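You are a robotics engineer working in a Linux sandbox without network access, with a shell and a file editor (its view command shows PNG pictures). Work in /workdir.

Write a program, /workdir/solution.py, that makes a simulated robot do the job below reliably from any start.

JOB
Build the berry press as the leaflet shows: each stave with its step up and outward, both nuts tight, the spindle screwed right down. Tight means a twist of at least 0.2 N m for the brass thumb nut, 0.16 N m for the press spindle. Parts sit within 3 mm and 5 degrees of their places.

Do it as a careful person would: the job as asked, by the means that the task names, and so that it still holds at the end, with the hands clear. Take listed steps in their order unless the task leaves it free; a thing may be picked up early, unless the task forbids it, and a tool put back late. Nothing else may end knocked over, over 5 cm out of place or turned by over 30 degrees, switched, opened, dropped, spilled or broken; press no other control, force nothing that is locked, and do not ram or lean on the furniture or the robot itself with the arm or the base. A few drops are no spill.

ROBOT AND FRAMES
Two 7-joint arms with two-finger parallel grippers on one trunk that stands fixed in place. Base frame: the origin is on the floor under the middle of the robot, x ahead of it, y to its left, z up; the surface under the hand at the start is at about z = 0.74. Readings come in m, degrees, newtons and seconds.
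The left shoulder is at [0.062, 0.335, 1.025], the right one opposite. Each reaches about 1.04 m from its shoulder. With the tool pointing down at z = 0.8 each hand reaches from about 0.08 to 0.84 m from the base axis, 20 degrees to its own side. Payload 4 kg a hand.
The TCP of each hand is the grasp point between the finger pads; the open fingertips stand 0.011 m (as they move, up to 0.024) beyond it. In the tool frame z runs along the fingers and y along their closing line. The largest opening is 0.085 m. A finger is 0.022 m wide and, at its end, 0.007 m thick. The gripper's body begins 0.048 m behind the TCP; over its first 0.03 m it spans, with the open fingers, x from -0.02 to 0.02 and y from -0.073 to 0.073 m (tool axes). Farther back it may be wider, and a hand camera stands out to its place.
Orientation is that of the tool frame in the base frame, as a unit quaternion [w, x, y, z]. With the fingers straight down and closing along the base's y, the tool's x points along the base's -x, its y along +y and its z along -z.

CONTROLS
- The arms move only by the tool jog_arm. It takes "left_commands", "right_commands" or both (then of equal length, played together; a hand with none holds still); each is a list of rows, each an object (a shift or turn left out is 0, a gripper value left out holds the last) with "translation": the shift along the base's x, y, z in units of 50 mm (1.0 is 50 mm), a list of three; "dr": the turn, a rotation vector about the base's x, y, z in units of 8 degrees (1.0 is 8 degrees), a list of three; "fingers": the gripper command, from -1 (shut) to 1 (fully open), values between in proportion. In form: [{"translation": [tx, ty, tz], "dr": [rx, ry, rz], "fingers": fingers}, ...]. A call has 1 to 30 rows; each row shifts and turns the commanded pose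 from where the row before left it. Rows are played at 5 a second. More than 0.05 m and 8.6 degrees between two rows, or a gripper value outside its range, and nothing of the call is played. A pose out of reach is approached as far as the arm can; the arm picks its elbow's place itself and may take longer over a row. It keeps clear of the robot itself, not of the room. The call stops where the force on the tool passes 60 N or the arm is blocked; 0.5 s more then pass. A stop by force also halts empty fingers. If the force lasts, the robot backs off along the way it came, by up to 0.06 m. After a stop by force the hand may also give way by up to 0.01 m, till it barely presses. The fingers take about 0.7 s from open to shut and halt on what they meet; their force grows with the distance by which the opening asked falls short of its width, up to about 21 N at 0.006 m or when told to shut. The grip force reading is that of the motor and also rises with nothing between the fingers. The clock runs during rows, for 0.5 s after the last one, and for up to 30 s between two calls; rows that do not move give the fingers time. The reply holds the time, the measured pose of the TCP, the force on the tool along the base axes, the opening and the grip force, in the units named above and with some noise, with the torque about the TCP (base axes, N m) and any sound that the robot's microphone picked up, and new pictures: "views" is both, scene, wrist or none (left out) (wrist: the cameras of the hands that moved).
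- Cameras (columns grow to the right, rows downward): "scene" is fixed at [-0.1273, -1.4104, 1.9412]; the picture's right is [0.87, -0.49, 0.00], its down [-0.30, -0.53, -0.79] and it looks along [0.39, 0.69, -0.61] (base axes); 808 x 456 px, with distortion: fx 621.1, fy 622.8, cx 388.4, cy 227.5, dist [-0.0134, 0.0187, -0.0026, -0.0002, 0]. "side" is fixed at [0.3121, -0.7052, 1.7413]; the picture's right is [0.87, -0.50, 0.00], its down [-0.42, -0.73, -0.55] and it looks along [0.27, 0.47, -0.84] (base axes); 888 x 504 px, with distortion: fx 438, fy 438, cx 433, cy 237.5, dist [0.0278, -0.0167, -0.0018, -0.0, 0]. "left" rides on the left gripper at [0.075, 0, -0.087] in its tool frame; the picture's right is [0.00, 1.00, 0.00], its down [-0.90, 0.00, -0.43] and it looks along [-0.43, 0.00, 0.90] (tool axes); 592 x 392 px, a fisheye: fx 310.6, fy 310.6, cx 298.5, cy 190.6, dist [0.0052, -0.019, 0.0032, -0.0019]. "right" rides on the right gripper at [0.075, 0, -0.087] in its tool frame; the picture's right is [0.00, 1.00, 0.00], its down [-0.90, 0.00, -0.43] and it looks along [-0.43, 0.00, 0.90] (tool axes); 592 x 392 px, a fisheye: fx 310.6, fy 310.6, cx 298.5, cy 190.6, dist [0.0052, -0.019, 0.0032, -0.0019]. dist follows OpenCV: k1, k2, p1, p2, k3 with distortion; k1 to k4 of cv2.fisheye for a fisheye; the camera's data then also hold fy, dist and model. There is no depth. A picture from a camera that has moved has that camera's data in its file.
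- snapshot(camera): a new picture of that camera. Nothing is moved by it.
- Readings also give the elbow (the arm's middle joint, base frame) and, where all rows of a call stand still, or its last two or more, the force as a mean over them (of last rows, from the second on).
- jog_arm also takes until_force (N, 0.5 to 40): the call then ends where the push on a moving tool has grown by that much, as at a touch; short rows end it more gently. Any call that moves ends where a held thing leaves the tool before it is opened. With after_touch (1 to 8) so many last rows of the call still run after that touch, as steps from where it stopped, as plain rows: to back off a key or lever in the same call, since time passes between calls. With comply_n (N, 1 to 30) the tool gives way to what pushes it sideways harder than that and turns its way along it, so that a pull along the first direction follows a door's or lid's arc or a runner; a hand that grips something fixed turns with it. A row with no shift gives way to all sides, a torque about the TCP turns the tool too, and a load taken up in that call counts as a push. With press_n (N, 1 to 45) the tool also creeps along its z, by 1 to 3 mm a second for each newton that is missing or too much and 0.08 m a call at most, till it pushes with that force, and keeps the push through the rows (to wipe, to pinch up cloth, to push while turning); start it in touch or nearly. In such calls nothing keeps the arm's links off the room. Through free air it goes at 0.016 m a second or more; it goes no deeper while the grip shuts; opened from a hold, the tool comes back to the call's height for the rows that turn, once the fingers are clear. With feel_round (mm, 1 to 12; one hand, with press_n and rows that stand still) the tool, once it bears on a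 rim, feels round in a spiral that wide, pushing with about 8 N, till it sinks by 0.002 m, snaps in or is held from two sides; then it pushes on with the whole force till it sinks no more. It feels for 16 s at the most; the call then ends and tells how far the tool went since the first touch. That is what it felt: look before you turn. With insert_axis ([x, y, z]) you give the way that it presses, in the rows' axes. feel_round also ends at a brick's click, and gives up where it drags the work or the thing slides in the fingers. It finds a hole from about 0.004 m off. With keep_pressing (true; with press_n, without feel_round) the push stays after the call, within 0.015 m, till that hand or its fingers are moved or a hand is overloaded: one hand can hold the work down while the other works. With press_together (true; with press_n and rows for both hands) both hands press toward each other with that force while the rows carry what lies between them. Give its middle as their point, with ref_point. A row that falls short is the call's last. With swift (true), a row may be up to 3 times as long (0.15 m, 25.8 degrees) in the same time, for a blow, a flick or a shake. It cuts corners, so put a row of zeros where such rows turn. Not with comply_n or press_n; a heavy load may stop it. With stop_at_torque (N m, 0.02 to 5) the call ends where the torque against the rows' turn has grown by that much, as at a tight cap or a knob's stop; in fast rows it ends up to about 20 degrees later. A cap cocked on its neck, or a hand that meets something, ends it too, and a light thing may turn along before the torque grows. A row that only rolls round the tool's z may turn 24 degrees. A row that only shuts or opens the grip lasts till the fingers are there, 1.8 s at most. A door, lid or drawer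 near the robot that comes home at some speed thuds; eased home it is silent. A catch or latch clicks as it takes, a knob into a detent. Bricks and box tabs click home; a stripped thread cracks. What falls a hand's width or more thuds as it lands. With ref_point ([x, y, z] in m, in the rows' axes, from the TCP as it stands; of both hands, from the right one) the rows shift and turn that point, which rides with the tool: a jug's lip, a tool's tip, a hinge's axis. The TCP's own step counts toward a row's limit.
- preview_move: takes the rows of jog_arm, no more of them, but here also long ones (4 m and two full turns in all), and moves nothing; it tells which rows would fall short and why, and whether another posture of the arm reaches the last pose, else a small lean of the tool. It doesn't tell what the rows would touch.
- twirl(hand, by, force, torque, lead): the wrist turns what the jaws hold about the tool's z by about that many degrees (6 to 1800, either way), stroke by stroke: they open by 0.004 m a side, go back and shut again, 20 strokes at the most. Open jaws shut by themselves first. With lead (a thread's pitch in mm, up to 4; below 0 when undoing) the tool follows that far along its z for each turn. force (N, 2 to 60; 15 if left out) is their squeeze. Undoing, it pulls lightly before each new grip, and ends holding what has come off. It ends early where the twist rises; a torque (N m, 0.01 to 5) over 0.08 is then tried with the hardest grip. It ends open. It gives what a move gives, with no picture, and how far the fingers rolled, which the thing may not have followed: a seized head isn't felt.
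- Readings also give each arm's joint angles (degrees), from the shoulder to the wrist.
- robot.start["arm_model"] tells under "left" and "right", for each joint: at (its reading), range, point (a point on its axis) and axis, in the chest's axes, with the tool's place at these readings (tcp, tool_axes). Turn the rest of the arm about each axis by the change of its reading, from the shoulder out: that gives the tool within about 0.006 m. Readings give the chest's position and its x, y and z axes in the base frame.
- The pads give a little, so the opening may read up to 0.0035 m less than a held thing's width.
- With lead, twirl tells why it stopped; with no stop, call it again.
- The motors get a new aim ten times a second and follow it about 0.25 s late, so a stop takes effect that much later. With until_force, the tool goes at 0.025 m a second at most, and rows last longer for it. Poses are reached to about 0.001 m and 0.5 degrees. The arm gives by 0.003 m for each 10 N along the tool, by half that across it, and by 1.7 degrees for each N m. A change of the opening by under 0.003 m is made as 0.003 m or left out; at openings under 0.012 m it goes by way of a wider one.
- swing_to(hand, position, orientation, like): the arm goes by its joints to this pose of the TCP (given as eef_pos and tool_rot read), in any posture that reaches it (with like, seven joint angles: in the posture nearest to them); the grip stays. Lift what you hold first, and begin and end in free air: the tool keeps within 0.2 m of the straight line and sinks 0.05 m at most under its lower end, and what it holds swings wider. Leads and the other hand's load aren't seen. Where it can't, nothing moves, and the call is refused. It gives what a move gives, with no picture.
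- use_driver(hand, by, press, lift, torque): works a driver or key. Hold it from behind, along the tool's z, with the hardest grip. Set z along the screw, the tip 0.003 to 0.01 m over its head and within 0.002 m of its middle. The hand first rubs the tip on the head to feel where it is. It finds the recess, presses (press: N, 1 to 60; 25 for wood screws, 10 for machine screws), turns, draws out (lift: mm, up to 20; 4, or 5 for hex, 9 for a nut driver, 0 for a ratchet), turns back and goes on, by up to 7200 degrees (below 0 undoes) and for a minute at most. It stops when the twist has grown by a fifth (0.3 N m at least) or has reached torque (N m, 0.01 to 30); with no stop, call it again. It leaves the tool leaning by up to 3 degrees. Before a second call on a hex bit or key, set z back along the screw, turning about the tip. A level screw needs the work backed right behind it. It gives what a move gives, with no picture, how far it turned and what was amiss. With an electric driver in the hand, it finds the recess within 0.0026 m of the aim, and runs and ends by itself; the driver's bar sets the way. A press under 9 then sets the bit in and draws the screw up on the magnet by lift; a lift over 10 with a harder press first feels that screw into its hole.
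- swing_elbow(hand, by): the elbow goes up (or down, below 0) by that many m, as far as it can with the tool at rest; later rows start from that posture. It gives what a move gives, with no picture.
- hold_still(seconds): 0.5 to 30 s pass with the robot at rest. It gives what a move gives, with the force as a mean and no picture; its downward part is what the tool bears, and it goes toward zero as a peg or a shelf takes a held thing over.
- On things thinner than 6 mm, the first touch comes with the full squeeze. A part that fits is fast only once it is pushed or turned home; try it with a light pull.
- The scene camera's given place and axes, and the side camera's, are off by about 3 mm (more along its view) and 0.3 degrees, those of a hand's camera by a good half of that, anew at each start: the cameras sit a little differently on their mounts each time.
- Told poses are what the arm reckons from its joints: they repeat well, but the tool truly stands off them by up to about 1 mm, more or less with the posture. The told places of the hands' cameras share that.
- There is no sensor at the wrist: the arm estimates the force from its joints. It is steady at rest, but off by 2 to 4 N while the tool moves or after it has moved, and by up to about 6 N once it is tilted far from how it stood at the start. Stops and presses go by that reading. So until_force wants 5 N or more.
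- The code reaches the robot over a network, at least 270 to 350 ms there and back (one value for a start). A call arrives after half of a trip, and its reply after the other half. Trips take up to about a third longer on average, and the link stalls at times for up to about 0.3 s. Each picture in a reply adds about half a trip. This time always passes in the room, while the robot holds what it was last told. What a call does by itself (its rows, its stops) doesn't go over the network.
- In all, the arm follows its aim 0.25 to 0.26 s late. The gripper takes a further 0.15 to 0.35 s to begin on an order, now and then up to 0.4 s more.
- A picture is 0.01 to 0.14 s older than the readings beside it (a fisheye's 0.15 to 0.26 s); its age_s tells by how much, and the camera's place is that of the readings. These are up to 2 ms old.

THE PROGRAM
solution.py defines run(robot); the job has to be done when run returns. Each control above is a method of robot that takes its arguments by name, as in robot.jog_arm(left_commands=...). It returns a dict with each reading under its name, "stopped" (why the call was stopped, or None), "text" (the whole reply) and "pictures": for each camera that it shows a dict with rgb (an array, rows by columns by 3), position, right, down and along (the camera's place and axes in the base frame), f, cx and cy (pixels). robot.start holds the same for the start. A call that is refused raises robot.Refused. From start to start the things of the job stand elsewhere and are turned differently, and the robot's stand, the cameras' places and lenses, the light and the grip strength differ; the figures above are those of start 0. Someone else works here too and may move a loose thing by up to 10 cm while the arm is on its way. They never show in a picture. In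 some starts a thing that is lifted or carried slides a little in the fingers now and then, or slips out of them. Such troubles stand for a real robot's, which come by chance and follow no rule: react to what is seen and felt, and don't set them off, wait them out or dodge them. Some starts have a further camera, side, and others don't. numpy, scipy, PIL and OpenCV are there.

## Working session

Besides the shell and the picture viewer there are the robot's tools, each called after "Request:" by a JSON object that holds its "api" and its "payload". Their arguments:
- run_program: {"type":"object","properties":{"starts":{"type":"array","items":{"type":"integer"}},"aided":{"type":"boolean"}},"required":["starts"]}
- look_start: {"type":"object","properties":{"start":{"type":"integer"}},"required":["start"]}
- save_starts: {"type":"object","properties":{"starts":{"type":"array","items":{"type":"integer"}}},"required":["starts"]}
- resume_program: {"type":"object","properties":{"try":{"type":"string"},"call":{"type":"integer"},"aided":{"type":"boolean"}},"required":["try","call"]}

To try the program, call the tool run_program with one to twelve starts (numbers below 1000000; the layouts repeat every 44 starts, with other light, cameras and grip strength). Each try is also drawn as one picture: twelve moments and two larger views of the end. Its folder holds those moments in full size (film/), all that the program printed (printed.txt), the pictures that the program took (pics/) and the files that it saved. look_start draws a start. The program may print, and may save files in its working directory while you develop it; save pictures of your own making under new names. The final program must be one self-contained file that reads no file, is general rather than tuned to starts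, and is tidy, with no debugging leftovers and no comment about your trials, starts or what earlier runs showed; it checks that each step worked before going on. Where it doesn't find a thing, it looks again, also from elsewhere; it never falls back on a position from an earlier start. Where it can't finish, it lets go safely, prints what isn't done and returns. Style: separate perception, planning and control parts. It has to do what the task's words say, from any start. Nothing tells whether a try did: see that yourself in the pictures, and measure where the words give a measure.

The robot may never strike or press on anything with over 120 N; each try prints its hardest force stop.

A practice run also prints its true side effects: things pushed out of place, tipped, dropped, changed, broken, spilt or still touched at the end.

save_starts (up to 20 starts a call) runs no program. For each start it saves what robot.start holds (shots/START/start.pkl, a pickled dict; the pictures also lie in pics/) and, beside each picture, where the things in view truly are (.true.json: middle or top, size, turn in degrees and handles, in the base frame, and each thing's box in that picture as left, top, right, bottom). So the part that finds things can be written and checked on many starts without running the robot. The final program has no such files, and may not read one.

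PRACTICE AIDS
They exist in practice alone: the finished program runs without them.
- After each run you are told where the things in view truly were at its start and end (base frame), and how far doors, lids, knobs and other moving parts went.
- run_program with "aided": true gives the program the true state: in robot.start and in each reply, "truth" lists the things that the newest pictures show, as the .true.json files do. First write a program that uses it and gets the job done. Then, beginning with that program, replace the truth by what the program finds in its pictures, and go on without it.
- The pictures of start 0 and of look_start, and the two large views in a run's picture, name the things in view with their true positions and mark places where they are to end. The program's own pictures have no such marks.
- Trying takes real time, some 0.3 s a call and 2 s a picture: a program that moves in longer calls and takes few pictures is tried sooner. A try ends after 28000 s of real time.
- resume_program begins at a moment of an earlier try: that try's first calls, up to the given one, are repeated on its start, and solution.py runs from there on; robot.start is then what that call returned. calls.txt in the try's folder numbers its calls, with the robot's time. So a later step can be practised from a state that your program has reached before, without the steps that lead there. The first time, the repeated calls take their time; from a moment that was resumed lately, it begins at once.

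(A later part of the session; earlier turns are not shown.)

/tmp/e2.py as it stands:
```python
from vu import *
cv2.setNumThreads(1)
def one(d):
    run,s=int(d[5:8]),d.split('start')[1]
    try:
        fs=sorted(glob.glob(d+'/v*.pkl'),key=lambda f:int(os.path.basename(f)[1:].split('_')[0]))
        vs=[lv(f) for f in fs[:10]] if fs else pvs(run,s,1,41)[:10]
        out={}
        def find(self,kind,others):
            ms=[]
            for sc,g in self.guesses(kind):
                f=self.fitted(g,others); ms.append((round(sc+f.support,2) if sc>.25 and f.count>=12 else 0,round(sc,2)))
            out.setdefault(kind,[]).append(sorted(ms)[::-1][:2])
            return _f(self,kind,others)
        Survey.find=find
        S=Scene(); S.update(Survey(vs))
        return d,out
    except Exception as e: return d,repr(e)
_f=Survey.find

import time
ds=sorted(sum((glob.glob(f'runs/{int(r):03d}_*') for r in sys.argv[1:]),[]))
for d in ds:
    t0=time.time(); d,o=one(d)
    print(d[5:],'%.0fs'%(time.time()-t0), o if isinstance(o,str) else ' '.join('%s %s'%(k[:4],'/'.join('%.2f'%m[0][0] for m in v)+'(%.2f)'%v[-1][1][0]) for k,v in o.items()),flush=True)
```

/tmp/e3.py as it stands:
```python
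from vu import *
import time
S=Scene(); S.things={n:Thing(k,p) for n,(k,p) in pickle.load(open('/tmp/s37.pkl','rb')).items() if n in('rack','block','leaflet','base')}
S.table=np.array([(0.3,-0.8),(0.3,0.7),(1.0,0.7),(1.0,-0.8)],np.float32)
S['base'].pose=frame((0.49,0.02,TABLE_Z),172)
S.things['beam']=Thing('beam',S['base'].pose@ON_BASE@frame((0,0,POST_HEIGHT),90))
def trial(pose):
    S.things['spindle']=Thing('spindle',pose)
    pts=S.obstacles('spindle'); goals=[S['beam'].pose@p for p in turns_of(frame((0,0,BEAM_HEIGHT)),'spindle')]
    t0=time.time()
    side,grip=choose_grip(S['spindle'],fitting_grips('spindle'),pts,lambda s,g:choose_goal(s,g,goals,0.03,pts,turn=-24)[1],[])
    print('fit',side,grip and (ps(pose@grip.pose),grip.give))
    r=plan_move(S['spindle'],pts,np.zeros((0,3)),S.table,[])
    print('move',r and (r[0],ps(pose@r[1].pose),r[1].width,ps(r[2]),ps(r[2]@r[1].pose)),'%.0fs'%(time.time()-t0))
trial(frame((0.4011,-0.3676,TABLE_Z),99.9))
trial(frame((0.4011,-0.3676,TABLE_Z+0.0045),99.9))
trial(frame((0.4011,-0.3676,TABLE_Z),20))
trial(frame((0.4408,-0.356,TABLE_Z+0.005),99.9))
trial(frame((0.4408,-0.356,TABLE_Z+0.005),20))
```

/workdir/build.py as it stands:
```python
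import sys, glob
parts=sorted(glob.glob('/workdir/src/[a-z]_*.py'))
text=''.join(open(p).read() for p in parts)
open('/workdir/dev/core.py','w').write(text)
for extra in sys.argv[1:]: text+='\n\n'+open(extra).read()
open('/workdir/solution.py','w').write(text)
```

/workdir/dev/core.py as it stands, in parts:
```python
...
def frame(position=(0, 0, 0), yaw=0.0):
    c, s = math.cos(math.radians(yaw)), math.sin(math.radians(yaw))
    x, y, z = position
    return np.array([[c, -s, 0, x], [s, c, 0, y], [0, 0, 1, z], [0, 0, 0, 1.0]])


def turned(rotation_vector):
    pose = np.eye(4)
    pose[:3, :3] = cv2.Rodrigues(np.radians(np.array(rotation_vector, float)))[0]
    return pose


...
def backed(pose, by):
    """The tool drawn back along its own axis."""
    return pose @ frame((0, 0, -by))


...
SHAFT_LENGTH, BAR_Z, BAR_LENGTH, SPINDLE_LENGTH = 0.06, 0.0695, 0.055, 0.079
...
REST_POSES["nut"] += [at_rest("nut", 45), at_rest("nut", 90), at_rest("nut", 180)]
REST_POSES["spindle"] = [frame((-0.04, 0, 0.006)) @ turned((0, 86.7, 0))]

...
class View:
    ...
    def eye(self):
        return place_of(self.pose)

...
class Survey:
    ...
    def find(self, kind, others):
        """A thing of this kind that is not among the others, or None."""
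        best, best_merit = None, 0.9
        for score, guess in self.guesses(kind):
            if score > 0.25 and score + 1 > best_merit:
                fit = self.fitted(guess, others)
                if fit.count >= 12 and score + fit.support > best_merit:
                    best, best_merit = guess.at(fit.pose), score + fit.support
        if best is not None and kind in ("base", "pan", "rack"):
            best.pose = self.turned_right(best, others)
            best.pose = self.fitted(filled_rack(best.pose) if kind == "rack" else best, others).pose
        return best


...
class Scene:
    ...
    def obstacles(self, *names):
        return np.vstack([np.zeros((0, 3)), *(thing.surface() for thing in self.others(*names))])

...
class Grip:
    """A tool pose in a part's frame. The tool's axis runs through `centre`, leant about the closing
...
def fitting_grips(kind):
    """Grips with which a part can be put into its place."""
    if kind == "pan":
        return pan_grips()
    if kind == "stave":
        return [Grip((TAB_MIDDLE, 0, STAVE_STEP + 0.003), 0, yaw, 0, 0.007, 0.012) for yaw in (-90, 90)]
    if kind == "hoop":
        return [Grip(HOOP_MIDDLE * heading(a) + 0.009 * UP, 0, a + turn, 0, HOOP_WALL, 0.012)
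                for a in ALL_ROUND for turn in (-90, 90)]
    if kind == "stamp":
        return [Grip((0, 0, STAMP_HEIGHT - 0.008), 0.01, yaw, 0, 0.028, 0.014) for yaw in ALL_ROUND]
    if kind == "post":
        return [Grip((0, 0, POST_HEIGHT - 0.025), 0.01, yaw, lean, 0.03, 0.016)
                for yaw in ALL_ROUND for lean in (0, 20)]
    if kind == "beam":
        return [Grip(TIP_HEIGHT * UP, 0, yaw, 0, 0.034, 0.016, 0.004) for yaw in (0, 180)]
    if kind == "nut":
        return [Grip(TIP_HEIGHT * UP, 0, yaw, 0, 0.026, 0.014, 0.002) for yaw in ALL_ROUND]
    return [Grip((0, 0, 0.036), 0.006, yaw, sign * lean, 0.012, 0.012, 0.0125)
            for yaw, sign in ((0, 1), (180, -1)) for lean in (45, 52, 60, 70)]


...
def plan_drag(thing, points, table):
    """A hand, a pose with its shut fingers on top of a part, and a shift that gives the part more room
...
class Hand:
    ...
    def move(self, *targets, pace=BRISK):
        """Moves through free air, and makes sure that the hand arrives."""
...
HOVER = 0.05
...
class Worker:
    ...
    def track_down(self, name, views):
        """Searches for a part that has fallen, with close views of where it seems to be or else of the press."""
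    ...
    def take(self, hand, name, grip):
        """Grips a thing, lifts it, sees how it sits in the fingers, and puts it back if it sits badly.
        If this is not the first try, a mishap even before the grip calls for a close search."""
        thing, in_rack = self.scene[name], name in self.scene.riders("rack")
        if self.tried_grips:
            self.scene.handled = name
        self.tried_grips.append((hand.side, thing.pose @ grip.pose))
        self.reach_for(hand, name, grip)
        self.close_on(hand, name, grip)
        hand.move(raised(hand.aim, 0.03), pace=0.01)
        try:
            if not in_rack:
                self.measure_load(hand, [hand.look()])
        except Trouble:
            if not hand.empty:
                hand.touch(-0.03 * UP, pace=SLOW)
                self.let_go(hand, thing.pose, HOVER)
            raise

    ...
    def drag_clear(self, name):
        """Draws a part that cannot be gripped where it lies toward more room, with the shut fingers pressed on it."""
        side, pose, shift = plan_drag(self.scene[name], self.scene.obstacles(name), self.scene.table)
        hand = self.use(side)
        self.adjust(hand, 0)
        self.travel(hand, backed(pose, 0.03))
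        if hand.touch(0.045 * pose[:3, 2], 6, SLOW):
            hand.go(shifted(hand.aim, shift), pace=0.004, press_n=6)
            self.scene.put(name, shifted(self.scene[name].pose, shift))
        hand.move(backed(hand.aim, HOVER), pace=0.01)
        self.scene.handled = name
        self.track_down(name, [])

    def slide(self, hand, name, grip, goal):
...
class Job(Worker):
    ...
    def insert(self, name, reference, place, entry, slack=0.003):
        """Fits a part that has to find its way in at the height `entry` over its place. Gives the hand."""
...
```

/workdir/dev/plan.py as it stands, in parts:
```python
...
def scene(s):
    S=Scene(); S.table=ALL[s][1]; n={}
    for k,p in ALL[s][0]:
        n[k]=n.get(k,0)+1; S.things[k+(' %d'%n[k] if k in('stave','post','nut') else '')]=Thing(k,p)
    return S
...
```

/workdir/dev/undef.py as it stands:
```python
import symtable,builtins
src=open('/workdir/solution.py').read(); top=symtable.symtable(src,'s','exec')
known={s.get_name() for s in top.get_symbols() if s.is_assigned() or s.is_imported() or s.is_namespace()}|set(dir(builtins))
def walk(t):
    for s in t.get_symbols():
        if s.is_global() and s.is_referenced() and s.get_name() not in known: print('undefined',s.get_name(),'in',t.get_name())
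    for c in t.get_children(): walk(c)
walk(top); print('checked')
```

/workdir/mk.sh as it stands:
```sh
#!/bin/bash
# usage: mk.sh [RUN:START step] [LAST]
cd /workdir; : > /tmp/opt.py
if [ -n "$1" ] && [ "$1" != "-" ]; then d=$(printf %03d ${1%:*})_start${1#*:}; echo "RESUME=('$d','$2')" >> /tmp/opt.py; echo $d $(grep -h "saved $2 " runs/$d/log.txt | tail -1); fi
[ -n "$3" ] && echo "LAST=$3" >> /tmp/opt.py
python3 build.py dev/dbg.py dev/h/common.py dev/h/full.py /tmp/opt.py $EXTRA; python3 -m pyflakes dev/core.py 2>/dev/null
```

```bash
cd /workdir; pkill -f /tmp/e2.py; cat > /tmp/ed1.py <<'E'
import sys; sys.path.insert(0,'/workdir/dev'); from ed import *
sub('b','REST_POSES["spindle"] = [frame((-0.04, 0, 0.006)) @ turned((0, 86.7, 0))]','REST_POSES["spindle"] = [frame((-0.04, 0, 0.006)) @ turned((0, 86.7, 0)), np.eye(4)]')
sub('d','''        """A thing of this kind that is not among the others, or None."""
        best, best_merit = None, 0.9
''','''        """A thing of this kind that is not among the others, or None.
        The spindle has to be seen more clearly than the rest, as any grey edge looks a little like it."""
        best, best_merit = None, 1.12 if kind == "spindle" else 0.9
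''')
sub('e','''    return [Grip((0, 0, 0.036), 0.006, yaw, sign * lean, 0.012, 0.012, 0.0125)
            for yaw, sign in ((0, 1), (180, -1)) for lean in (45, 52, 60, 70)]
''','''    by_bar = [Grip((0, 0, BAR_Z), 0.012, yaw, 0, BAR_LENGTH, 0.02) for yaw in (0, 180)]
    return by_bar + [Grip((0, 0, 0.036), 0.006, yaw, sign * lean, 0.012, 0.012, 0.0125)
                     for yaw, sign in ((0, 1), (180, -1)) for lean in (45, 52, 60, 70)]
''')
sub('g','''        side, pose, shift = plan_drag(self.scene[name], self.scene.obstacles(name), self.scene.table)
''','''        self.scene.handled = name
        side, pose, shift = plan_drag(self.scene[name], self.scene.obstacles(name), self.scene.table)
''')
sub('g','''        hand.move(backed(hand.aim, HOVER), pace=0.01)
        self.scene.handled = name
        self.track_down(name, [])
''','''        hand.move(backed(hand.aim, HOVER), pace=0.01)
        self.track_down(name, [])
''')
E
python3 /tmp/ed1.py; python3 build.py; cd dev; PYTHONPATH=$PYTHONPATH:. python3 /tmp/e3.py; cd ..; ls runs | sed 's/.*start//' | sort -n | uniq | tr '\n' ' '; cat dev/h/verify.py; cat dev/rep.sh
```

```text
fit right ('[0.4011 -0.3676 0.8177 y-80.1 t180.0]', np.float64(0.001))
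move ('right', '[0.4037 -0.3824 0.8182 y-80.1 t120.0]', 0.055, '[0.5150 -0.5200 0.7460 y90.0 t86.7]', '[0.5150 -0.4428 0.7655 y-90.0 t153.3]') 1s
fit right ('[0.4011 -0.3676 0.8222 y-80.1 t180.0]', np.float64(0.001))
move ('right', '[0.4037 -0.3824 0.8227 y-80.1 t120.0]', 0.055, '[0.5150 -0.5200 0.7460 y90.0 t86.7]', '[0.5150 -0.4428 0.7655 y-90.0 t153.3]') 1s
fit right ('[0.4011 -0.3676 0.8177 y20.0 t180.0]', np.float64(0.001))
move None 1s
fit right ('[0.4408 -0.3560 0.8227 y-80.1 t180.0]', np.float64(0.001))
move ('right', '[0.4434 -0.3708 0.8232 y-80.1 t120.0]', 0.055, '[0.5286 -0.5440 0.7460 y-150.0 t86.7]', '[0.4618 -0.5826 0.7655 y30.0 t153.3]') 1s
fit right ('[0.4408 -0.3560 0.8227 y20.0 t180.0]', np.float64(0.001))
move None 1s
0 1 2 3 4 5 6 7 8 9 10 11 12 13 14 15 16 17 18 19 20 21 22 23 24 25 26 27 28 29 30 31 32 33 34 35 36 37 38 39 40 41 42 43 44 46 47 48 49 50 51 52 53 54 55 56 58 59 61 63 64 66 67 71 72 75 88 89 90 91 92 93 94 95 96 97 98 99 100 101 102 103 104 105 106 107 108 109 110 111 112 113 114 115 116 117 118 119 132 133 134 135 136 137 138 139 140 141 142 143 144 145 146 147 148 149 150 151 152 153 154 155 156 157 158 159 160 161 162 def _tx(r):
    t=r['text']; return (r['stopped'] or '')[:50]+' | '+' / '.join(l for l in t.split('\n') if l and not l.startswith(('left_','right_','chest','clock')))[:260]
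def verify(job):
    for n,rod in enumerate(RODS):
        axis=job.scene["base"].pose@rod
        name=min(NUTS,key=lambda n:gap(job.scene[n].pose,axis)); nut=job.scene[name]
        hand=job.use(min(SHOULDER,key=lambda side:gap(frame(SHOULDER[side]),axis)))
        grip=Grip((0,0,0.003),0,azimuth(hand.side,place_of(axis)),0,0.026,0.012)
        job.adjust(hand,grip.opening)
        pose=frame(place_of(nut.pose))@grip.pose
        job.travel(hand,raised(pose,0.03))
        def to():
            hand.aim=hand.pose; hand.roll(hand.reading("joint angles")[6]*(-1 if hand.side=="left" else 1),20); hand.move(pose,pace=0.01); hand.settle(pose)
        hand.move(pose,pace=0.01); hand.settle(pose)
        if n==1:
            for T in (0.7,1.2):
                r=job.link.call('twirl',hand=hand.side,by=60.,lead=1.25,torque=T); log('VERIFY fwd',n,T,_tx(r)); to()
        for T in (0.22,0.3,0.4,0.5,0.7):
            r=job.link.call('twirl',hand=hand.side,by=-60.,lead=-1.25,torque=T); log('VERIFY undo',n,T,_tx(r),hand.opening)
            hand.aim=hand.pose; hand.set_opening(grip.opening); to()
            if 'torque asked' not in (r['stopped'] or ''): break
        log('VERIFY nut z %.4f'%(job.measure_on_thread(hand,name)-NUT_SEAT))
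        hand.set_opening(0); log('VERIFY gripforce',hand.reading('gripper_force')); hand.set_opening(grip.opening)
        hand.move(raised(hand.aim,HOVER),pace=STEADY)
_js2=Job.steps
def _vsteps(self):
    def go():
        try: verify(self)
        except Exception: log('VERIFY failed',traceback.format_exc()[-400:])
    return _js2(self)+[('verify',go)]
Job.steps=_vsteps
_lc=Link.call
def _call2(self,control,**k):
    r=_lc(self,control,**k)
    if control=='twirl' and (r['stopped'] or k['by']==60): log('TWIRLTEXT',k['torque'],_tx(r))
    return r
Link.call=_call2
#!/bin/bash
for d in /workdir/runs/$(printf %03d $1)_start${2:-*}; do echo "#### $(basename $d) $(grep saved $d/log.txt | tail -1)"; grep -E "TROUBLE|STOP|SOUND|MISSING \['|Error" $d/log.txt | grep -v "twirl the twist\|torque grew" | sed 's/< .*persist//; s/; the commanded pose is now the measured one//' | cut -c1-${W:-150} | head -${N:-25}; done
```

```bash
cd /workdir; ./mk.sh; python3 dev/undef.py
```

```text
checked
```

Request:
{"api": "run_program", "payload": {"starts": [81,125,257,76,78,79,80,82,83,84,85,86], "aided": true}}

```text
start 81: the program ran to its end; ended at 2540 s after 1136 calls; force stops 0; side effects: none; picture: runs/079_start81/film.png
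truly, at the start (base frame, m): press base middle [0.565, 0.029, 0.836], turned -97.0 degrees; juice pan middle [0.563, 0.293, 0.755], turned -91.0 degrees; basket stave middle [0.601, -0.179, 0.792], turned -104.0 degrees; basket stave middle [0.591, -0.22, 0.792], turned -104.0 degrees; basket stave middle [0.581, -0.261, 0.792], turned -104.0 degrees; basket stave middle [0.571, -0.302, 0.792], turned -104.0 degrees; basket stave middle [0.561, -0.343, 0.792], turned -104.0 degrees; basket stave middle [0.652, -0.192, 0.792], turned -104.0 degrees; basket stave middle [0.642, -0.233, 0.792], turned -104.0 degrees; basket stave middle [0.632, -0.273, 0.792], turned -104.0 degrees; basket stave middle [0.622, -0.314, 0.792], turned -104.0 degrees; basket stave middle [0.612, -0.355, 0.792], turned -104.0 degrees; green hoop middle [0.784, 0.35, 0.748], turned -56.0 degrees; press stamp middle [0.416, 0.415, 0.788], turned -81.0 degrees; press post middle [0.535, 0.425, 0.802], turned 153.0 degrees; press post middle [0.318, 0.139, 0.802], turned -122.0 degrees
truly, at the end (base frame, m): press base middle [0.472, -0.02, 0.836], turned -97.0 degrees; juice pan middle [0.456, -0.019, 0.783], turned -96.0 degrees; basket stave middle [0.463, 0.023, 0.819], turned -168.0 degrees; basket stave middle [0.51, 0.001, 0.819], turned 120.0 degrees; basket stave middle [0.515, -0.025, 0.819], turned 84.0 degrees; basket stave middle [0.504, -0.05, 0.819], turned 47.0 degrees; basket stave middle [0.48, -0.064, 0.819], turned 11.0 degrees; basket stave middle [0.453, -0.061, 0.819], turned -25.0 degrees; basket stave middle [0.433, -0.042, 0.819], turned -60.0 degrees; basket stave middle [0.428, -0.015, 0.819], turned -96.0 degrees; basket stave middle [0.439, 0.009, 0.819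], turned -132.0 degrees; basket stave middle [0.49, 0.02, 0.819], turned 156.0 degrees; green hoop middle [0.471, -0.02, 0.855], turned 178.0 degrees; press stamp middle [0.472, -0.021, 0.838], turned -118.0 degrees; press post middle [0.485, 0.079, 0.83], turned 119.0 degrees; press post middle [0.459, -0.119, 0.83], turned 165.0 degrees
Trouble: not seen: spindle.
Trouble: the left hand stopped in row 10 (left hand): the held thing left the tool; the commanded pose is now the measured one.
The press is built.

start 125: the program ran to its end; ended at 2803 s after 1193 calls; force stops 0; side effects: none; picture: runs/079_start125/film.png
truly, at the start (base frame, m): press base middle [0.565, 0.029, 0.836], turned -97.0 degrees; juice pan middle [0.563, 0.293, 0.755], turned -91.0 degrees; basket stave middle [0.601, -0.18, 0.792], turned -104.0 degrees; basket stave middle [0.591, -0.221, 0.792], turned -104.0 degrees; basket stave middle [0.581, -0.261, 0.792], turned -104.0 degrees; basket stave middle [0.571, -0.302, 0.792], turned -104.0 degrees; basket stave middle [0.561, -0.343, 0.792], turned -104.0 degrees; basket stave middle [0.651, -0.192, 0.792], turned -104.0 degrees; basket stave middle [0.642, -0.233, 0.792], turned -104.0 degrees; basket stave middle [0.632, -0.274, 0.792], turned -104.0 degrees; basket stave middle [0.622, -0.314, 0.792], turned -104.0 degrees; basket stave middle [0.612, -0.355, 0.792], turned -104.0 degrees; green hoop middle [0.784, 0.35, 0.748], turned -56.0 degrees; press stamp middle [0.416, 0.415, 0.788], turned -81.0 degrees; press post middle [0.535, 0.425, 0.802], turned 153.0 degrees; press post middle [0.318, 0.139, 0.802], turned -122.0 degrees
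truly, at the end (base frame, m): press base middle [0.441, 0.02, 0.836], turned -97.0 degrees; juice pan middle [0.424, 0.022, 0.783], turned -97.0 degrees; basket stave middle [0.433, 0.063, 0.819], turned -169.0 degrees; basket stave middle [0.479, 0.041, 0.819], turned 119.0 degrees; basket stave middle [0.484, 0.014, 0.819], turned 83.0 degrees; basket stave middle [0.473, -0.01, 0.819], turned 47.0 degrees; basket stave middle [0.449, -0.023, 0.819], turned 11.0 degrees; basket stave middle [0.421, -0.02, 0.819], turned -25.0 degrees; basket stave middle [0.402, -0.001, 0.819], turned -62.0 degrees; basket stave middle [0.397, 0.026, 0.819], turned -97.0 degrees; basket stave middle [0.408, 0.05, 0.819], turned -133.0 degrees; basket stave middle [0.459, 0.059, 0.819], turned 155.0 degrees; green hoop middle [0.441, 0.019, 0.855], turned -65.0 degrees; press stamp middle [0.441, 0.02, 0.838], turned -117.0 degrees; press post middle [0.453, 0.119, 0.83], turned 120.0 degrees; press post middle [0.429, -0.079, 0.83], turned -130.0 degrees
Trouble: not seen: spindle.
Trouble: the left hand stopped in row 3 (left hand): the held thing left the tool; the commanded pose is now the measured one.
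Trouble: the fingers did not get hold of the hoop.
Trouble: the nut 1 has slipped out of the fingers.
The press is built.

start 257: the program ran to its end; ended at 2433 s after 983 calls; force stops 0; side effects: none; picture: runs/079_start257/film.png
truly, at the start (base frame, m): press base middle [0.565, 0.029, 0.836], turned -97.0 degrees; juice pan middle [0.563, 0.293, 0.755], turned -91.0 degrees; basket stave middle [0.601, -0.18, 0.792], turned -104.0 degrees; basket stave middle [0.591, -0.221, 0.792], turned -104.0 degrees; basket stave middle [0.581, -0.261, 0.792], turned -104.0 degrees; basket stave middle [0.571, -0.302, 0.792], turned -104.0 degrees; basket stave middle [0.561, -0.343, 0.792], turned -104.0 degrees; basket stave middle [0.651, -0.192, 0.792], turned -104.0 degrees; basket stave middle [0.642, -0.233, 0.792], turned -104.0 degrees; basket stave middle [0.632, -0.274, 0.792], turned -104.0 degrees; basket stave middle [0.622, -0.314, 0.792], turned -104.0 degrees; basket stave middle [0.612, -0.355, 0.792], turned -104.0 degrees; green hoop middle [0.784, 0.35, 0.748], turned -56.0 degrees; press stamp middle [0.416, 0.415, 0.788], turned -81.0 degrees; press post middle [0.535, 0.425, 0.802], turned 153.0 degrees; press post middle [0.318, 0.139, 0.802], turned -122.0 degrees
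truly, at the end (base frame, m): press base middle [0.441, 0.02, 0.836], turned -97.0 degrees; juice pan middle [0.424, 0.021, 0.783], turned -97.0 degrees; basket stave middle [0.432, 0.062, 0.819], turned -170.0 degrees; basket stave middle [0.478, 0.04, 0.819], turned 119.0 degrees; basket stave middle [0.484, 0.014, 0.819], turned 83.0 degrees; basket stave middle [0.472, -0.011, 0.819], turned 47.0 degrees; basket stave middle [0.449, -0.024, 0.819], turned 11.0 degrees; basket stave middle [0.422, -0.021, 0.819], turned -26.0 degrees; basket stave middle [0.402, -0.002, 0.819], turned -62.0 degrees; basket stave middle [0.397, 0.025, 0.819], turned -97.0 degrees; basket stave middle [0.408, 0.049, 0.819], turned -133.0 degrees; basket stave middle [0.459, 0.059, 0.819], turned 155.0 degrees; green hoop middle [0.441, 0.02, 0.855], turned -174.0 degrees; press stamp middle [0.44, 0.019, 0.838], turned -111.0 degrees; press post middle [0.453, 0.12, 0.83], turned 121.0 degrees; press post middle [0.429, -0.079, 0.83], turned -129.0 degrees
Trouble: not seen: spindle.
Trouble: the left hand stopped in row 5 (left hand): the held thing left the tool; the commanded pose is now the measured one.
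Trouble: the stamp is not seen where it was.
The press is built.

start 76: the program ran to its end; ended at 2182 s after 939 calls; force stops 0; side effects: none; picture: runs/079_start76/film.png
truly, at the start (base frame, m): press base middle [0.638, -0.006, 0.836], turned -77.0 degrees; juice pan middle [0.715, 0.344, 0.755], turned 180.0 degrees; basket stave middle [0.597, -0.215, 0.792], turned -82.0 degrees; basket stave middle [0.603, -0.257, 0.792], turned -82.0 degrees; basket stave middle [0.609, -0.298, 0.792], turned -82.0 degrees; basket stave middle [0.615, -0.34, 0.792], turned -82.0 degrees; basket stave middle [0.621, -0.381, 0.792], turned -82.0 degrees; basket stave middle [0.649, -0.208, 0.792], turned -82.0 degrees; basket stave middle [0.655, -0.249, 0.792], turned -82.0 degrees; basket stave middle [0.661, -0.291, 0.792], turned -82.0 degrees; basket stave middle [0.667, -0.333, 0.792], turned -82.0 degrees; basket stave middle [0.673, -0.374, 0.792], turned -82.0 degrees; green hoop middle [0.439, 0.432, 0.748], turned -36.0 degrees; press stamp middle [0.436, 0.182, 0.788], turned -12.0 degrees; press post middle [0.529, 0.194, 0.802], turned 58.0 degrees; press post middle [0.431, 0.268, 0.802], turned -165.0 degrees
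truly, at the end (base frame, m): press base middle [0.461, -0.02, 0.836], turned -91.0 degrees; juice pan middle [0.445, -0.019, 0.783], turned -92.0 degrees; basket stave middle [0.496, -0.047, 0.819], turned 52.0 degrees; basket stave middle [0.474, -0.062, 0.819], turned 16.0 degrees; basket stave middle [0.505, -0.021, 0.819], turned 88.0 degrees; basket stave middle [0.497, 0.005, 0.819], turned 124.0 degrees; basket stave middle [0.476, 0.022, 0.819], turned 160.0 degrees; basket stave middle [0.426, 0.007, 0.819], turned -128.0 degrees; basket stave middle [0.448, 0.023, 0.819], turned -164.0 degrees; basket stave middle [0.417, -0.018, 0.819], turned -92.0 degrees; basket stave middle [0.425, -0.045, 0.819], turned -56.0 degrees; basket stave middle [0.446, -0.061, 0.819], turned -20.0 degrees; green hoop middle [0.461, -0.019, 0.855], turned -94.0 degrees; press stamp middle [0.461, -0.019, 0.838], turned -18.0 degrees; press post middle [0.463, 0.08, 0.83], turned 49.0 degrees; press post middle [0.458, -0.12, 0.83], turned 97.0 degrees
The press is built.

start 78: the program ran to its end; ended at 2217 s after 924 calls; force stops 0; side effects: none; picture: runs/079_start78/film.png
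truly, at the start (base frame, m): press base middle [0.547, 0.004, 0.836], turned -84.0 degrees; juice pan middle [0.501, 0.293, 0.755], turned 174.0 degrees; basket stave middle [0.602, -0.217, 0.792], turned -105.0 degrees; basket stave middle [0.591, -0.258, 0.792], turned -105.0 degrees; basket stave middle [0.58, -0.298, 0.792], turned -105.0 degrees; basket stave middle [0.57, -0.339, 0.792], turned -105.0 degrees; basket stave middle [0.559, -0.379, 0.792], turned -105.0 degrees; basket stave middle [0.652, -0.23, 0.792], turned -105.0 degrees; basket stave middle [0.642, -0.271, 0.792], turned -105.0 degrees; basket stave middle [0.631, -0.312, 0.792], turned -105.0 degrees; basket stave middle [0.62, -0.352, 0.792], turned -105.0 degrees; basket stave middle [0.609, -0.393, 0.792], turned -105.0 degrees; green hoop middle [0.72, 0.379, 0.748], turned -44.0 degrees; press stamp middle [0.348, 0.273, 0.788], turned 110.0 degrees; press post middle [0.614, 0.515, 0.802], turned 103.0 degrees; press post middle [0.623, 0.202, 0.802], turned 70.0 degrees
truly, at the end (base frame, m): press base middle [0.46, 0.0, 0.836], turned -84.0 degrees; juice pan middle [0.445, -0.001, 0.783], turned -83.0 degrees; basket stave middle [0.442, 0.041, 0.819], turned -155.0 degrees; basket stave middle [0.493, 0.03, 0.819], turned 133.0 degrees; basket stave middle [0.504, 0.006, 0.819], turned 97.0 degrees; basket stave middle [0.499, -0.021, 0.819], turned 61.0 degrees; basket stave middle [0.479, -0.039, 0.819], turned 24.0 degrees; basket stave middle [0.452, -0.043, 0.819], turned -11.0 degrees; basket stave middle [0.428, -0.029, 0.819], turned -47.0 degrees; basket stave middle [0.417, -0.004, 0.819], turned -83.0 degrees; basket stave middle [0.423, 0.022, 0.819],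 turned -119.0 degrees; basket stave middle [0.47, 0.043, 0.819], turned 169.0 degrees; green hoop middle [0.46, 0.0, 0.855], turned -95.0 degrees; press stamp middle [0.461, 0.0, 0.838], turned 56.0 degrees; press post middle [0.449, 0.099, 0.83], turned 44.0 degrees; press post middle [0.471, -0.099, 0.83], turned 14.0 degrees
Trouble: the left hand stopped in row 15 (left hand): the held thing left the tool; the commanded pose is now the measured one.
The press is built.

start 79: the program ran to its end; ended at 2753 s after 1175 calls; force stops 0; side effects: none; picture: runs/079_start79/film.png
truly, at the start (base frame, m): press base middle [0.581, -0.087, 0.836], turned -87.0 degrees; juice pan middle [0.646, 0.133, 0.755], turned -91.0 degrees; basket stave middle [0.572, -0.298, 0.792], turned -64.0 degrees; basket stave middle [0.59, -0.336, 0.792], turned -64.0 degrees; basket stave middle [0.608, -0.374, 0.792], turned -64.0 degrees; basket stave middle [0.627, -0.412, 0.792], turned -64.0 degrees; basket stave middle [0.645, -0.45, 0.792], turned -64.0 degrees; basket stave middle [0.618, -0.276, 0.792], turned -64.0 degrees; basket stave middle [0.637, -0.313, 0.792], turned -64.0 degrees; basket stave middle [0.655, -0.351, 0.792], turned -64.0 degrees; basket stave middle [0.673, -0.389, 0.792], turned -64.0 degrees; basket stave middle [0.692, -0.427, 0.792], turned -64.0 degrees; green hoop middle [0.481, 0.325, 0.748], turned -32.0 degrees; press stamp middle [0.469, 0.117, 0.788], turned 62.0 degrees; press post middle [0.408, 0.207, 0.802], turned 11.0 degrees; press post middle [0.766, 0.206, 0.802], turned 126.0 degrees
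truly, at the end (base frame, m): press base middle [0.46, 0.001, 0.836], turned -87.0 degrees; juice pan middle [0.443, -0.001, 0.783], turned -87.0 degrees; basket stave middle [0.475, -0.041, 0.819], turned 21.0 degrees; basket stave middle [0.497, -0.024, 0.819], turned 57.0 degrees; basket stave middle [0.503, 0.003, 0.819], turned 93.0 degrees; basket stave middle [0.47, 0.042, 0.819], turned 165.0 degrees; basket stave middle [0.415, -0.002, 0.819], turned -87.0 degrees; basket stave middle [0.493, 0.028, 0.819], turned 129.0 degrees; basket stave middle [0.444, 0.041, 0.819], turned -158.0 degrees; basket stave middle [0.423, 0.024, 0.819], turned -123.0 degrees; basket stave middle [0.425, -0.028, 0.819], turned -52.0 degrees; basket stave middle [0.448, -0.043, 0.819], turned -15.0 degrees; green hoop middle [0.46, -0.001, 0.855], turned -60.0 degrees; press stamp middle [0.46, -0.001, 0.838], turned 61.0 degrees; press post middle [0.465, -0.1, 0.83], turned -21.0 degrees; press post middle [0.454, 0.1, 0.83], turned 55.0 degrees
Trouble: the pan is not seen where it was.
The press is built.

start 80: the program ran to its end; ended at 2084 s after 868 calls; force stops 0; side effects: none; picture: runs/079_start80/film.png
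truly, at the start (base frame, m): press base middle [0.53, -0.103, 0.836], turned 46.0 degrees; juice pan middle [0.556, 0.181, 0.755], turned -176.0 degrees; basket stave middle [0.569, -0.301, 0.792], turned -82.0 degrees; basket stave middle [0.575, -0.343, 0.792], turned -82.0 degrees; basket stave middle [0.581, -0.385, 0.792], turned -82.0 degrees; basket stave middle [0.587, -0.426, 0.792], turned -82.0 degrees; basket stave middle [0.593, -0.468, 0.792], turned -82.0 degrees; basket stave middle [0.62, -0.294, 0.792], turned -82.0 degrees; basket stave middle [0.626, -0.336, 0.792], turned -82.0 degrees; basket stave middle [0.632, -0.377, 0.792], turned -82.0 degrees; basket stave middle [0.638, -0.419, 0.792], turned -82.0 degrees; basket stave middle [0.644, -0.46, 0.792], turned -82.0 degrees; green hoop middle [0.592, 0.389, 0.748], turned -101.0 degrees; press stamp middle [0.361, 0.315, 0.788], turned -173.0 degrees; press post middle [0.454, 0.361, 0.802], turned -176.0 degrees; press post middle [0.43, 0.211, 0.802], turned -136.0 degrees
truly, at the end (base frame, m): press base middle [0.49, -0.079, 0.836], turned 46.0 degrees; juice pan middle [0.502, -0.09, 0.783], turned 47.0 degrees; basket stave middle [0.509, -0.039, 0.819], turned 155.0 degrees; basket stave middle [0.482, -0.036, 0.819], turned -169.0 degrees; basket stave middle [0.458, -0.048, 0.819], turned -134.0 degrees; basket stave middle [0.446, -0.073, 0.819], turned -98.0 degrees; basket stave middle [0.451, -0.1, 0.819], turned -62.0 degrees; basket stave middle [0.471, -0.119, 0.819], turned -26.0 degrees; basket stave middle [0.498, -0.122, 0.819], turned 11.0 degrees; basket stave middle [0.522, -0.109, 0.819], turned 46.0 degrees; basket stave middle [0.533, -0.084, 0.819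], turned 83.0 degrees; basket stave middle [0.528, -0.058, 0.819], turned 119.0 degrees; green hoop middle [0.49, -0.08, 0.855], turned -144.0 degrees; press stamp middle [0.489, -0.08, 0.838], turned 144.0 degrees; press post middle [0.421, -0.151, 0.83], turned 130.0 degrees; press post middle [0.559, -0.007, 0.83], turned 159.0 degrees
The press is built.

start 82: the program ran to its end; ended at 2375 s after 981 calls; force stops 0; side effects: none; picture: runs/079_start82/film.png
truly, at the start (base frame, m): press base middle [0.543, -0.08, 0.836], turned -90.0 degrees; juice pan middle [0.559, 0.198, 0.755], turned 119.0 degrees; basket stave middle [0.59, -0.289, 0.792], turned -103.0 degrees; basket stave middle [0.58, -0.33, 0.792], turned -103.0 degrees; basket stave middle [0.57, -0.37, 0.792], turned -103.0 degrees; basket stave middle [0.561, -0.411, 0.792], turned -103.0 degrees; basket stave middle [0.551, -0.452, 0.792], turned -103.0 degrees; basket stave middle [0.64, -0.301, 0.792], turned -103.0 degrees; basket stave middle [0.631, -0.342, 0.792], turned -103.0 degrees; basket stave middle [0.621, -0.383, 0.792], turned -103.0 degrees; basket stave middle [0.611, -0.423, 0.792], turned -103.0 degrees; basket stave middle [0.602, -0.464, 0.792], turned -103.0 degrees; green hoop middle [0.604, 0.389, 0.748], turned 41.0 degrees; press stamp middle [0.32, -0.051, 0.788], turned -109.0 degrees; press post middle [0.383, 0.275, 0.802], turned -153.0 degrees; press post middle [0.346, 0.38, 0.802], turned -127.0 degrees
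truly, at the end (base frame, m): press base middle [0.491, -0.019, 0.836], turned -104.0 degrees; juice pan middle [0.475, -0.015, 0.783], turned -105.0 degrees; basket stave middle [0.515, 0.018, 0.819], turned 148.0 degrees; basket stave middle [0.532, -0.003, 0.819], turned 112.0 degrees; basket stave middle [0.533, -0.03, 0.819], turned 75.0 degrees; basket stave middle [0.519, -0.053, 0.819], turned 39.0 degrees; basket stave middle [0.494, -0.063, 0.819], turned 4.0 degrees; basket stave middle [0.467, -0.056, 0.819], turned -32.0 degrees; basket stave middle [0.45, -0.035, 0.819], turned -68.0 degrees; basket stave middle [0.448, -0.008, 0.819], turned -104.0 degrees; basket stave middle [0.463, 0.015, 0.819], turned -141.0 degrees; basket stave middle [0.489, 0.025, 0.819], turned -176.0 degrees; green hoop middle [0.491, -0.019, 0.855], turned -4.0 degrees; press stamp middle [0.492, -0.018, 0.838], turned -100.0 degrees; press post middle [0.516, 0.078, 0.83], turned -172.0 degrees; press post middle [0.466, -0.116, 0.83], turned 172.0 degrees
Trouble: the left hand stopped in row 20 (left hand): the held thing left the tool; the commanded pose is now the measured one.
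The press is built.

start 83: the program ran to its end; ended at 2768 s after 1206 calls; force stops 0; side effects: none; picture: runs/079_start83/film.png
truly, at the start (base frame, m): press base middle [0.686, 0.027, 0.836], turned -89.0 degrees; juice pan middle [0.694, 0.288, 0.755], turned -85.0 degrees; basket stave middle [0.689, -0.152, 0.792], turned -85.0 degrees; basket stave middle [0.692, -0.194, 0.792], turned -85.0 degrees; basket stave middle [0.696, -0.236, 0.792], turned -85.0 degrees; basket stave middle [0.7, -0.278, 0.792], turned -85.0 degrees; basket stave middle [0.704, -0.32, 0.792], turned -85.0 degrees; basket stave middle [0.74, -0.148, 0.792], turned -85.0 degrees; basket stave middle [0.744, -0.19, 0.792], turned -85.0 degrees; basket stave middle [0.748, -0.231, 0.792], turned -85.0 degrees; basket stave middle [0.752, -0.273, 0.792], turned -85.0 degrees; basket stave middle [0.756, -0.315, 0.792], turned -85.0 degrees; green hoop middle [0.87, 0.4, 0.748], turned -170.0 degrees; press stamp middle [0.442, 0.252, 0.788], turned 111.0 degrees; press post middle [0.563, 0.015, 0.802], turned 0.0 degrees; press post middle [0.526, 0.229, 0.802], turned 147.0 degrees
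truly, at the end (base frame, m): press base middle [0.48, -0.001, 0.836], turned -89.0 degrees; juice pan middle [0.464, -0.001, 0.783], turned -89.0 degrees; basket stave middle [0.494, 0.041, 0.819], turned 163.0 degrees; basket stave middle [0.515, 0.026, 0.819], turned 127.0 degrees; basket stave middle [0.516, -0.025, 0.819], turned 55.0 degrees; basket stave middle [0.495, -0.042, 0.819], turned 19.0 degrees; basket stave middle [0.524, 0.001, 0.819], turned 91.0 degrees; basket stave middle [0.468, -0.043, 0.819], turned -18.0 degrees; basket stave middle [0.445, -0.027, 0.819], turned -53.0 degrees; basket stave middle [0.445, 0.025, 0.819], turned -125.0 degrees; basket stave middle [0.466, 0.041, 0.819], turned -161.0 degrees; basket stave middle [0.436, -0.001, 0.819], turned -89.0 degrees; green hoop middle [0.48, 0.0, 0.855], turned -170.0 degrees; press stamp middle [0.48, -0.001, 0.838], turned 74.0 degrees; press post middle [0.479, 0.098, 0.83], turned 37.0 degrees; press post middle [0.481, -0.102, 0.83], turned 121.0 degrees
Trouble: the left hand stopped in row 5 (left hand): the held thing left the tool; the commanded pose is now the measured one.
Trouble: the right hand falls short of its aim.
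Trouble: the right hand falls short of its aim.
Trouble: the spindle has slipped out of the fingers.
The press is built.

start 84: the program ran to its end; ended at 2282 s after 962 calls; force stops 0; side effects: none; picture: runs/079_start84/film.png
truly, at the start (base frame, m): press base middle [0.513, -0.11, 0.836], turned -112.0 degrees; juice pan middle [0.53, 0.12, 0.755], turned -91.0 degrees; basket stave middle [0.51, -0.311, 0.792], turned -94.0 degrees; basket stave middle [0.507, -0.353, 0.792], turned -94.0 degrees; basket stave middle [0.504, -0.395, 0.792], turned -94.0 degrees; basket stave middle [0.501, -0.437, 0.792], turned -94.0 degrees; basket stave middle [0.498, -0.478, 0.792], turned -94.0 degrees; basket stave middle [0.562, -0.315, 0.792], turned -94.0 degrees; basket stave middle [0.559, -0.357, 0.792], turned -94.0 degrees; basket stave middle [0.556, -0.398, 0.792], turned -94.0 degrees; basket stave middle [0.553, -0.44, 0.792], turned -94.0 degrees; basket stave middle [0.55, -0.482, 0.792], turned -94.0 degrees; green hoop middle [0.646, 0.29, 0.748], turned -36.0 degrees; press stamp middle [0.354, 0.201, 0.788], turned -8.0 degrees; press post middle [0.364, 0.103, 0.802], turned 14.0 degrees; press post middle [0.522, 0.313, 0.802], turned 12.0 degrees
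truly, at the end (base frame, m): press base middle [0.449, -0.08, 0.836], turned -127.0 degrees; juice pan middle [0.435, -0.071, 0.783], turned -127.0 degrees; basket stave middle [0.484, -0.107, 0.819], turned 53.0 degrees; basket stave middle [0.434, -0.122, 0.819], turned -19.0 degrees; basket stave middle [0.461, -0.123, 0.819], turned 18.0 degrees; basket stave middle [0.492, -0.081, 0.819], turned 89.0 degrees; basket stave middle [0.484, -0.055, 0.819], turned 125.0 degrees; basket stave middle [0.414, -0.054, 0.819], turned -127.0 degrees; basket stave middle [0.462, -0.039, 0.819], turned 161.0 degrees; basket stave middle [0.436, -0.039, 0.819], turned -163.0 degrees; basket stave middle [0.404, -0.079, 0.819], turned -91.0 degrees; basket stave middle [0.412, -0.106, 0.819], turned -55.0 degrees; green hoop middle [0.448, -0.08, 0.855], turned -104.0 degrees; press stamp middle [0.449, -0.08, 0.838], turned -23.0 degrees; press post middle [0.388, -0.16, 0.83], turned -21.0 degrees; press post middle [0.509, -0.001, 0.83], turned -16.0 degrees
The press is built.

start 85: the program ran to its end; ended at 2310 s after 979 calls; force stops 0; side effects: none; picture: runs/079_start85/film.png
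truly, at the start (base frame, m): press base middle [0.681, -0.01, 0.836], turned -90.0 degrees; juice pan middle [0.556, 0.34, 0.755], turned -80.0 degrees; basket stave middle [0.693, -0.203, 0.792], turned -81.0 degrees; basket stave middle [0.699, -0.245, 0.792], turned -81.0 degrees; basket stave middle [0.705, -0.286, 0.792], turned -81.0 degrees; basket stave middle [0.711, -0.328, 0.792], turned -81.0 degrees; basket stave middle [0.718, -0.369, 0.792], turned -81.0 degrees; basket stave middle [0.744, -0.195, 0.792], turned -81.0 degrees; basket stave middle [0.75, -0.237, 0.792], turned -81.0 degrees; basket stave middle [0.757, -0.278, 0.792], turned -81.0 degrees; basket stave middle [0.763, -0.32, 0.792], turned -81.0 degrees; basket stave middle [0.769, -0.361, 0.792], turned -81.0 degrees; green hoop middle [0.745, 0.262, 0.748], turned 169.0 degrees; press stamp middle [0.466, -0.087, 0.788], turned -123.0 degrees; press post middle [0.875, 0.346, 0.802], turned -76.0 degrees; press post middle [0.637, 0.469, 0.802], turned -8.0 degrees
truly, at the end (base frame, m): press base middle [0.48, 0.001, 0.836], turned -90.0 degrees; juice pan middle [0.465, 0.001, 0.783], turned -90.0 degrees; basket stave middle [0.516, -0.025, 0.819], turned 54.0 degrees; basket stave middle [0.495, -0.041, 0.819], turned 18.0 degrees; basket stave middle [0.525, 0.001, 0.819], turned 90.0 degrees; basket stave middle [0.516, 0.027, 0.819], turned 126.0 degrees; basket stave middle [0.495, 0.043, 0.819], turned 162.0 degrees; basket stave middle [0.445, 0.027, 0.819], turned -127.0 degrees; basket stave middle [0.468, 0.043, 0.819], turned -162.0 degrees; basket stave middle [0.437, 0.002, 0.819], turned -90.0 degrees; basket stave middle [0.445, -0.024, 0.819], turned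 -54.0 degrees; basket stave middle [0.467, -0.041, 0.819], turned -18.0 degrees; green hoop middle [0.48, 0.0, 0.855], turned -160.0 degrees; press stamp middle [0.481, 0.001, 0.838], turned -123.0 degrees; press post middle [0.48, 0.101, 0.83], turned -111.0 degrees; press post middle [0.481, -0.099, 0.83], turned -74.0 degrees
The press is built.

start 86: the program ran to its end; ended at 2198 s after 906 calls; force stops 0; side effects: none; picture: runs/079_start86/film.png
truly, at the start (base frame, m): press base middle [0.678, -0.132, 0.836], turned -90.0 degrees; juice pan middle [0.672, 0.097, 0.755], turned -83.0 degrees; basket stave middle [0.625, -0.4, 0.792], turned -89.0 degrees; basket stave middle [0.625, -0.442, 0.792], turned -89.0 degrees; basket stave middle [0.626, -0.484, 0.792], turned -89.0 degrees; basket stave middle [0.626, -0.526, 0.792], turned -89.0 degrees; basket stave middle [0.627, -0.568, 0.792], turned -89.0 degrees; basket stave middle [0.677, -0.399, 0.792], turned -89.0 degrees; basket stave middle [0.677, -0.441, 0.792], turned -89.0 degrees; basket stave middle [0.678, -0.483, 0.792], turned -89.0 degrees; basket stave middle [0.678, -0.525, 0.792], turned -89.0 degrees; basket stave middle [0.679, -0.567, 0.792], turned -89.0 degrees; green hoop middle [0.47, 0.15, 0.748], turned -175.0 degrees; press stamp middle [0.442, -0.1, 0.788], turned 87.0 degrees; press post middle [0.665, 0.21, 0.802], turned 59.0 degrees; press post middle [0.49, 0.266, 0.802], turned 29.0 degrees
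truly, at the end (base frame, m): press base middle [0.469, -0.001, 0.836], turned -90.0 degrees; juice pan middle [0.454, -0.001, 0.783], turned -90.0 degrees; basket stave middle [0.483, -0.043, 0.819], turned 18.0 degrees; basket stave middle [0.505, -0.027, 0.819], turned 54.0 degrees; basket stave middle [0.514, -0.001, 0.819], turned 90.0 degrees; basket stave middle [0.505, 0.025, 0.819], turned 126.0 degrees; basket stave middle [0.483, 0.041, 0.819], turned 162.0 degrees; basket stave middle [0.457, 0.041, 0.819], turned -162.0 degrees; basket stave middle [0.434, 0.025, 0.819], turned -126.0 degrees; basket stave middle [0.426, -0.001, 0.819], turned -90.0 degrees; basket stave middle [0.434, -0.027, 0.819], turned -54.0 degrees; basket stave middle [0.456, -0.043, 0.819], turned -18.0 degrees; green hoop middle [0.469, -0.001, 0.855], turned 135.0 degrees; press stamp middle [0.469, -0.001, 0.838], turned 83.0 degrees; press post middle [0.47, 0.099, 0.83], turned 27.0 degrees; press post middle [0.468, -0.101, 0.83], turned -69.0 degrees
The press is built.
```

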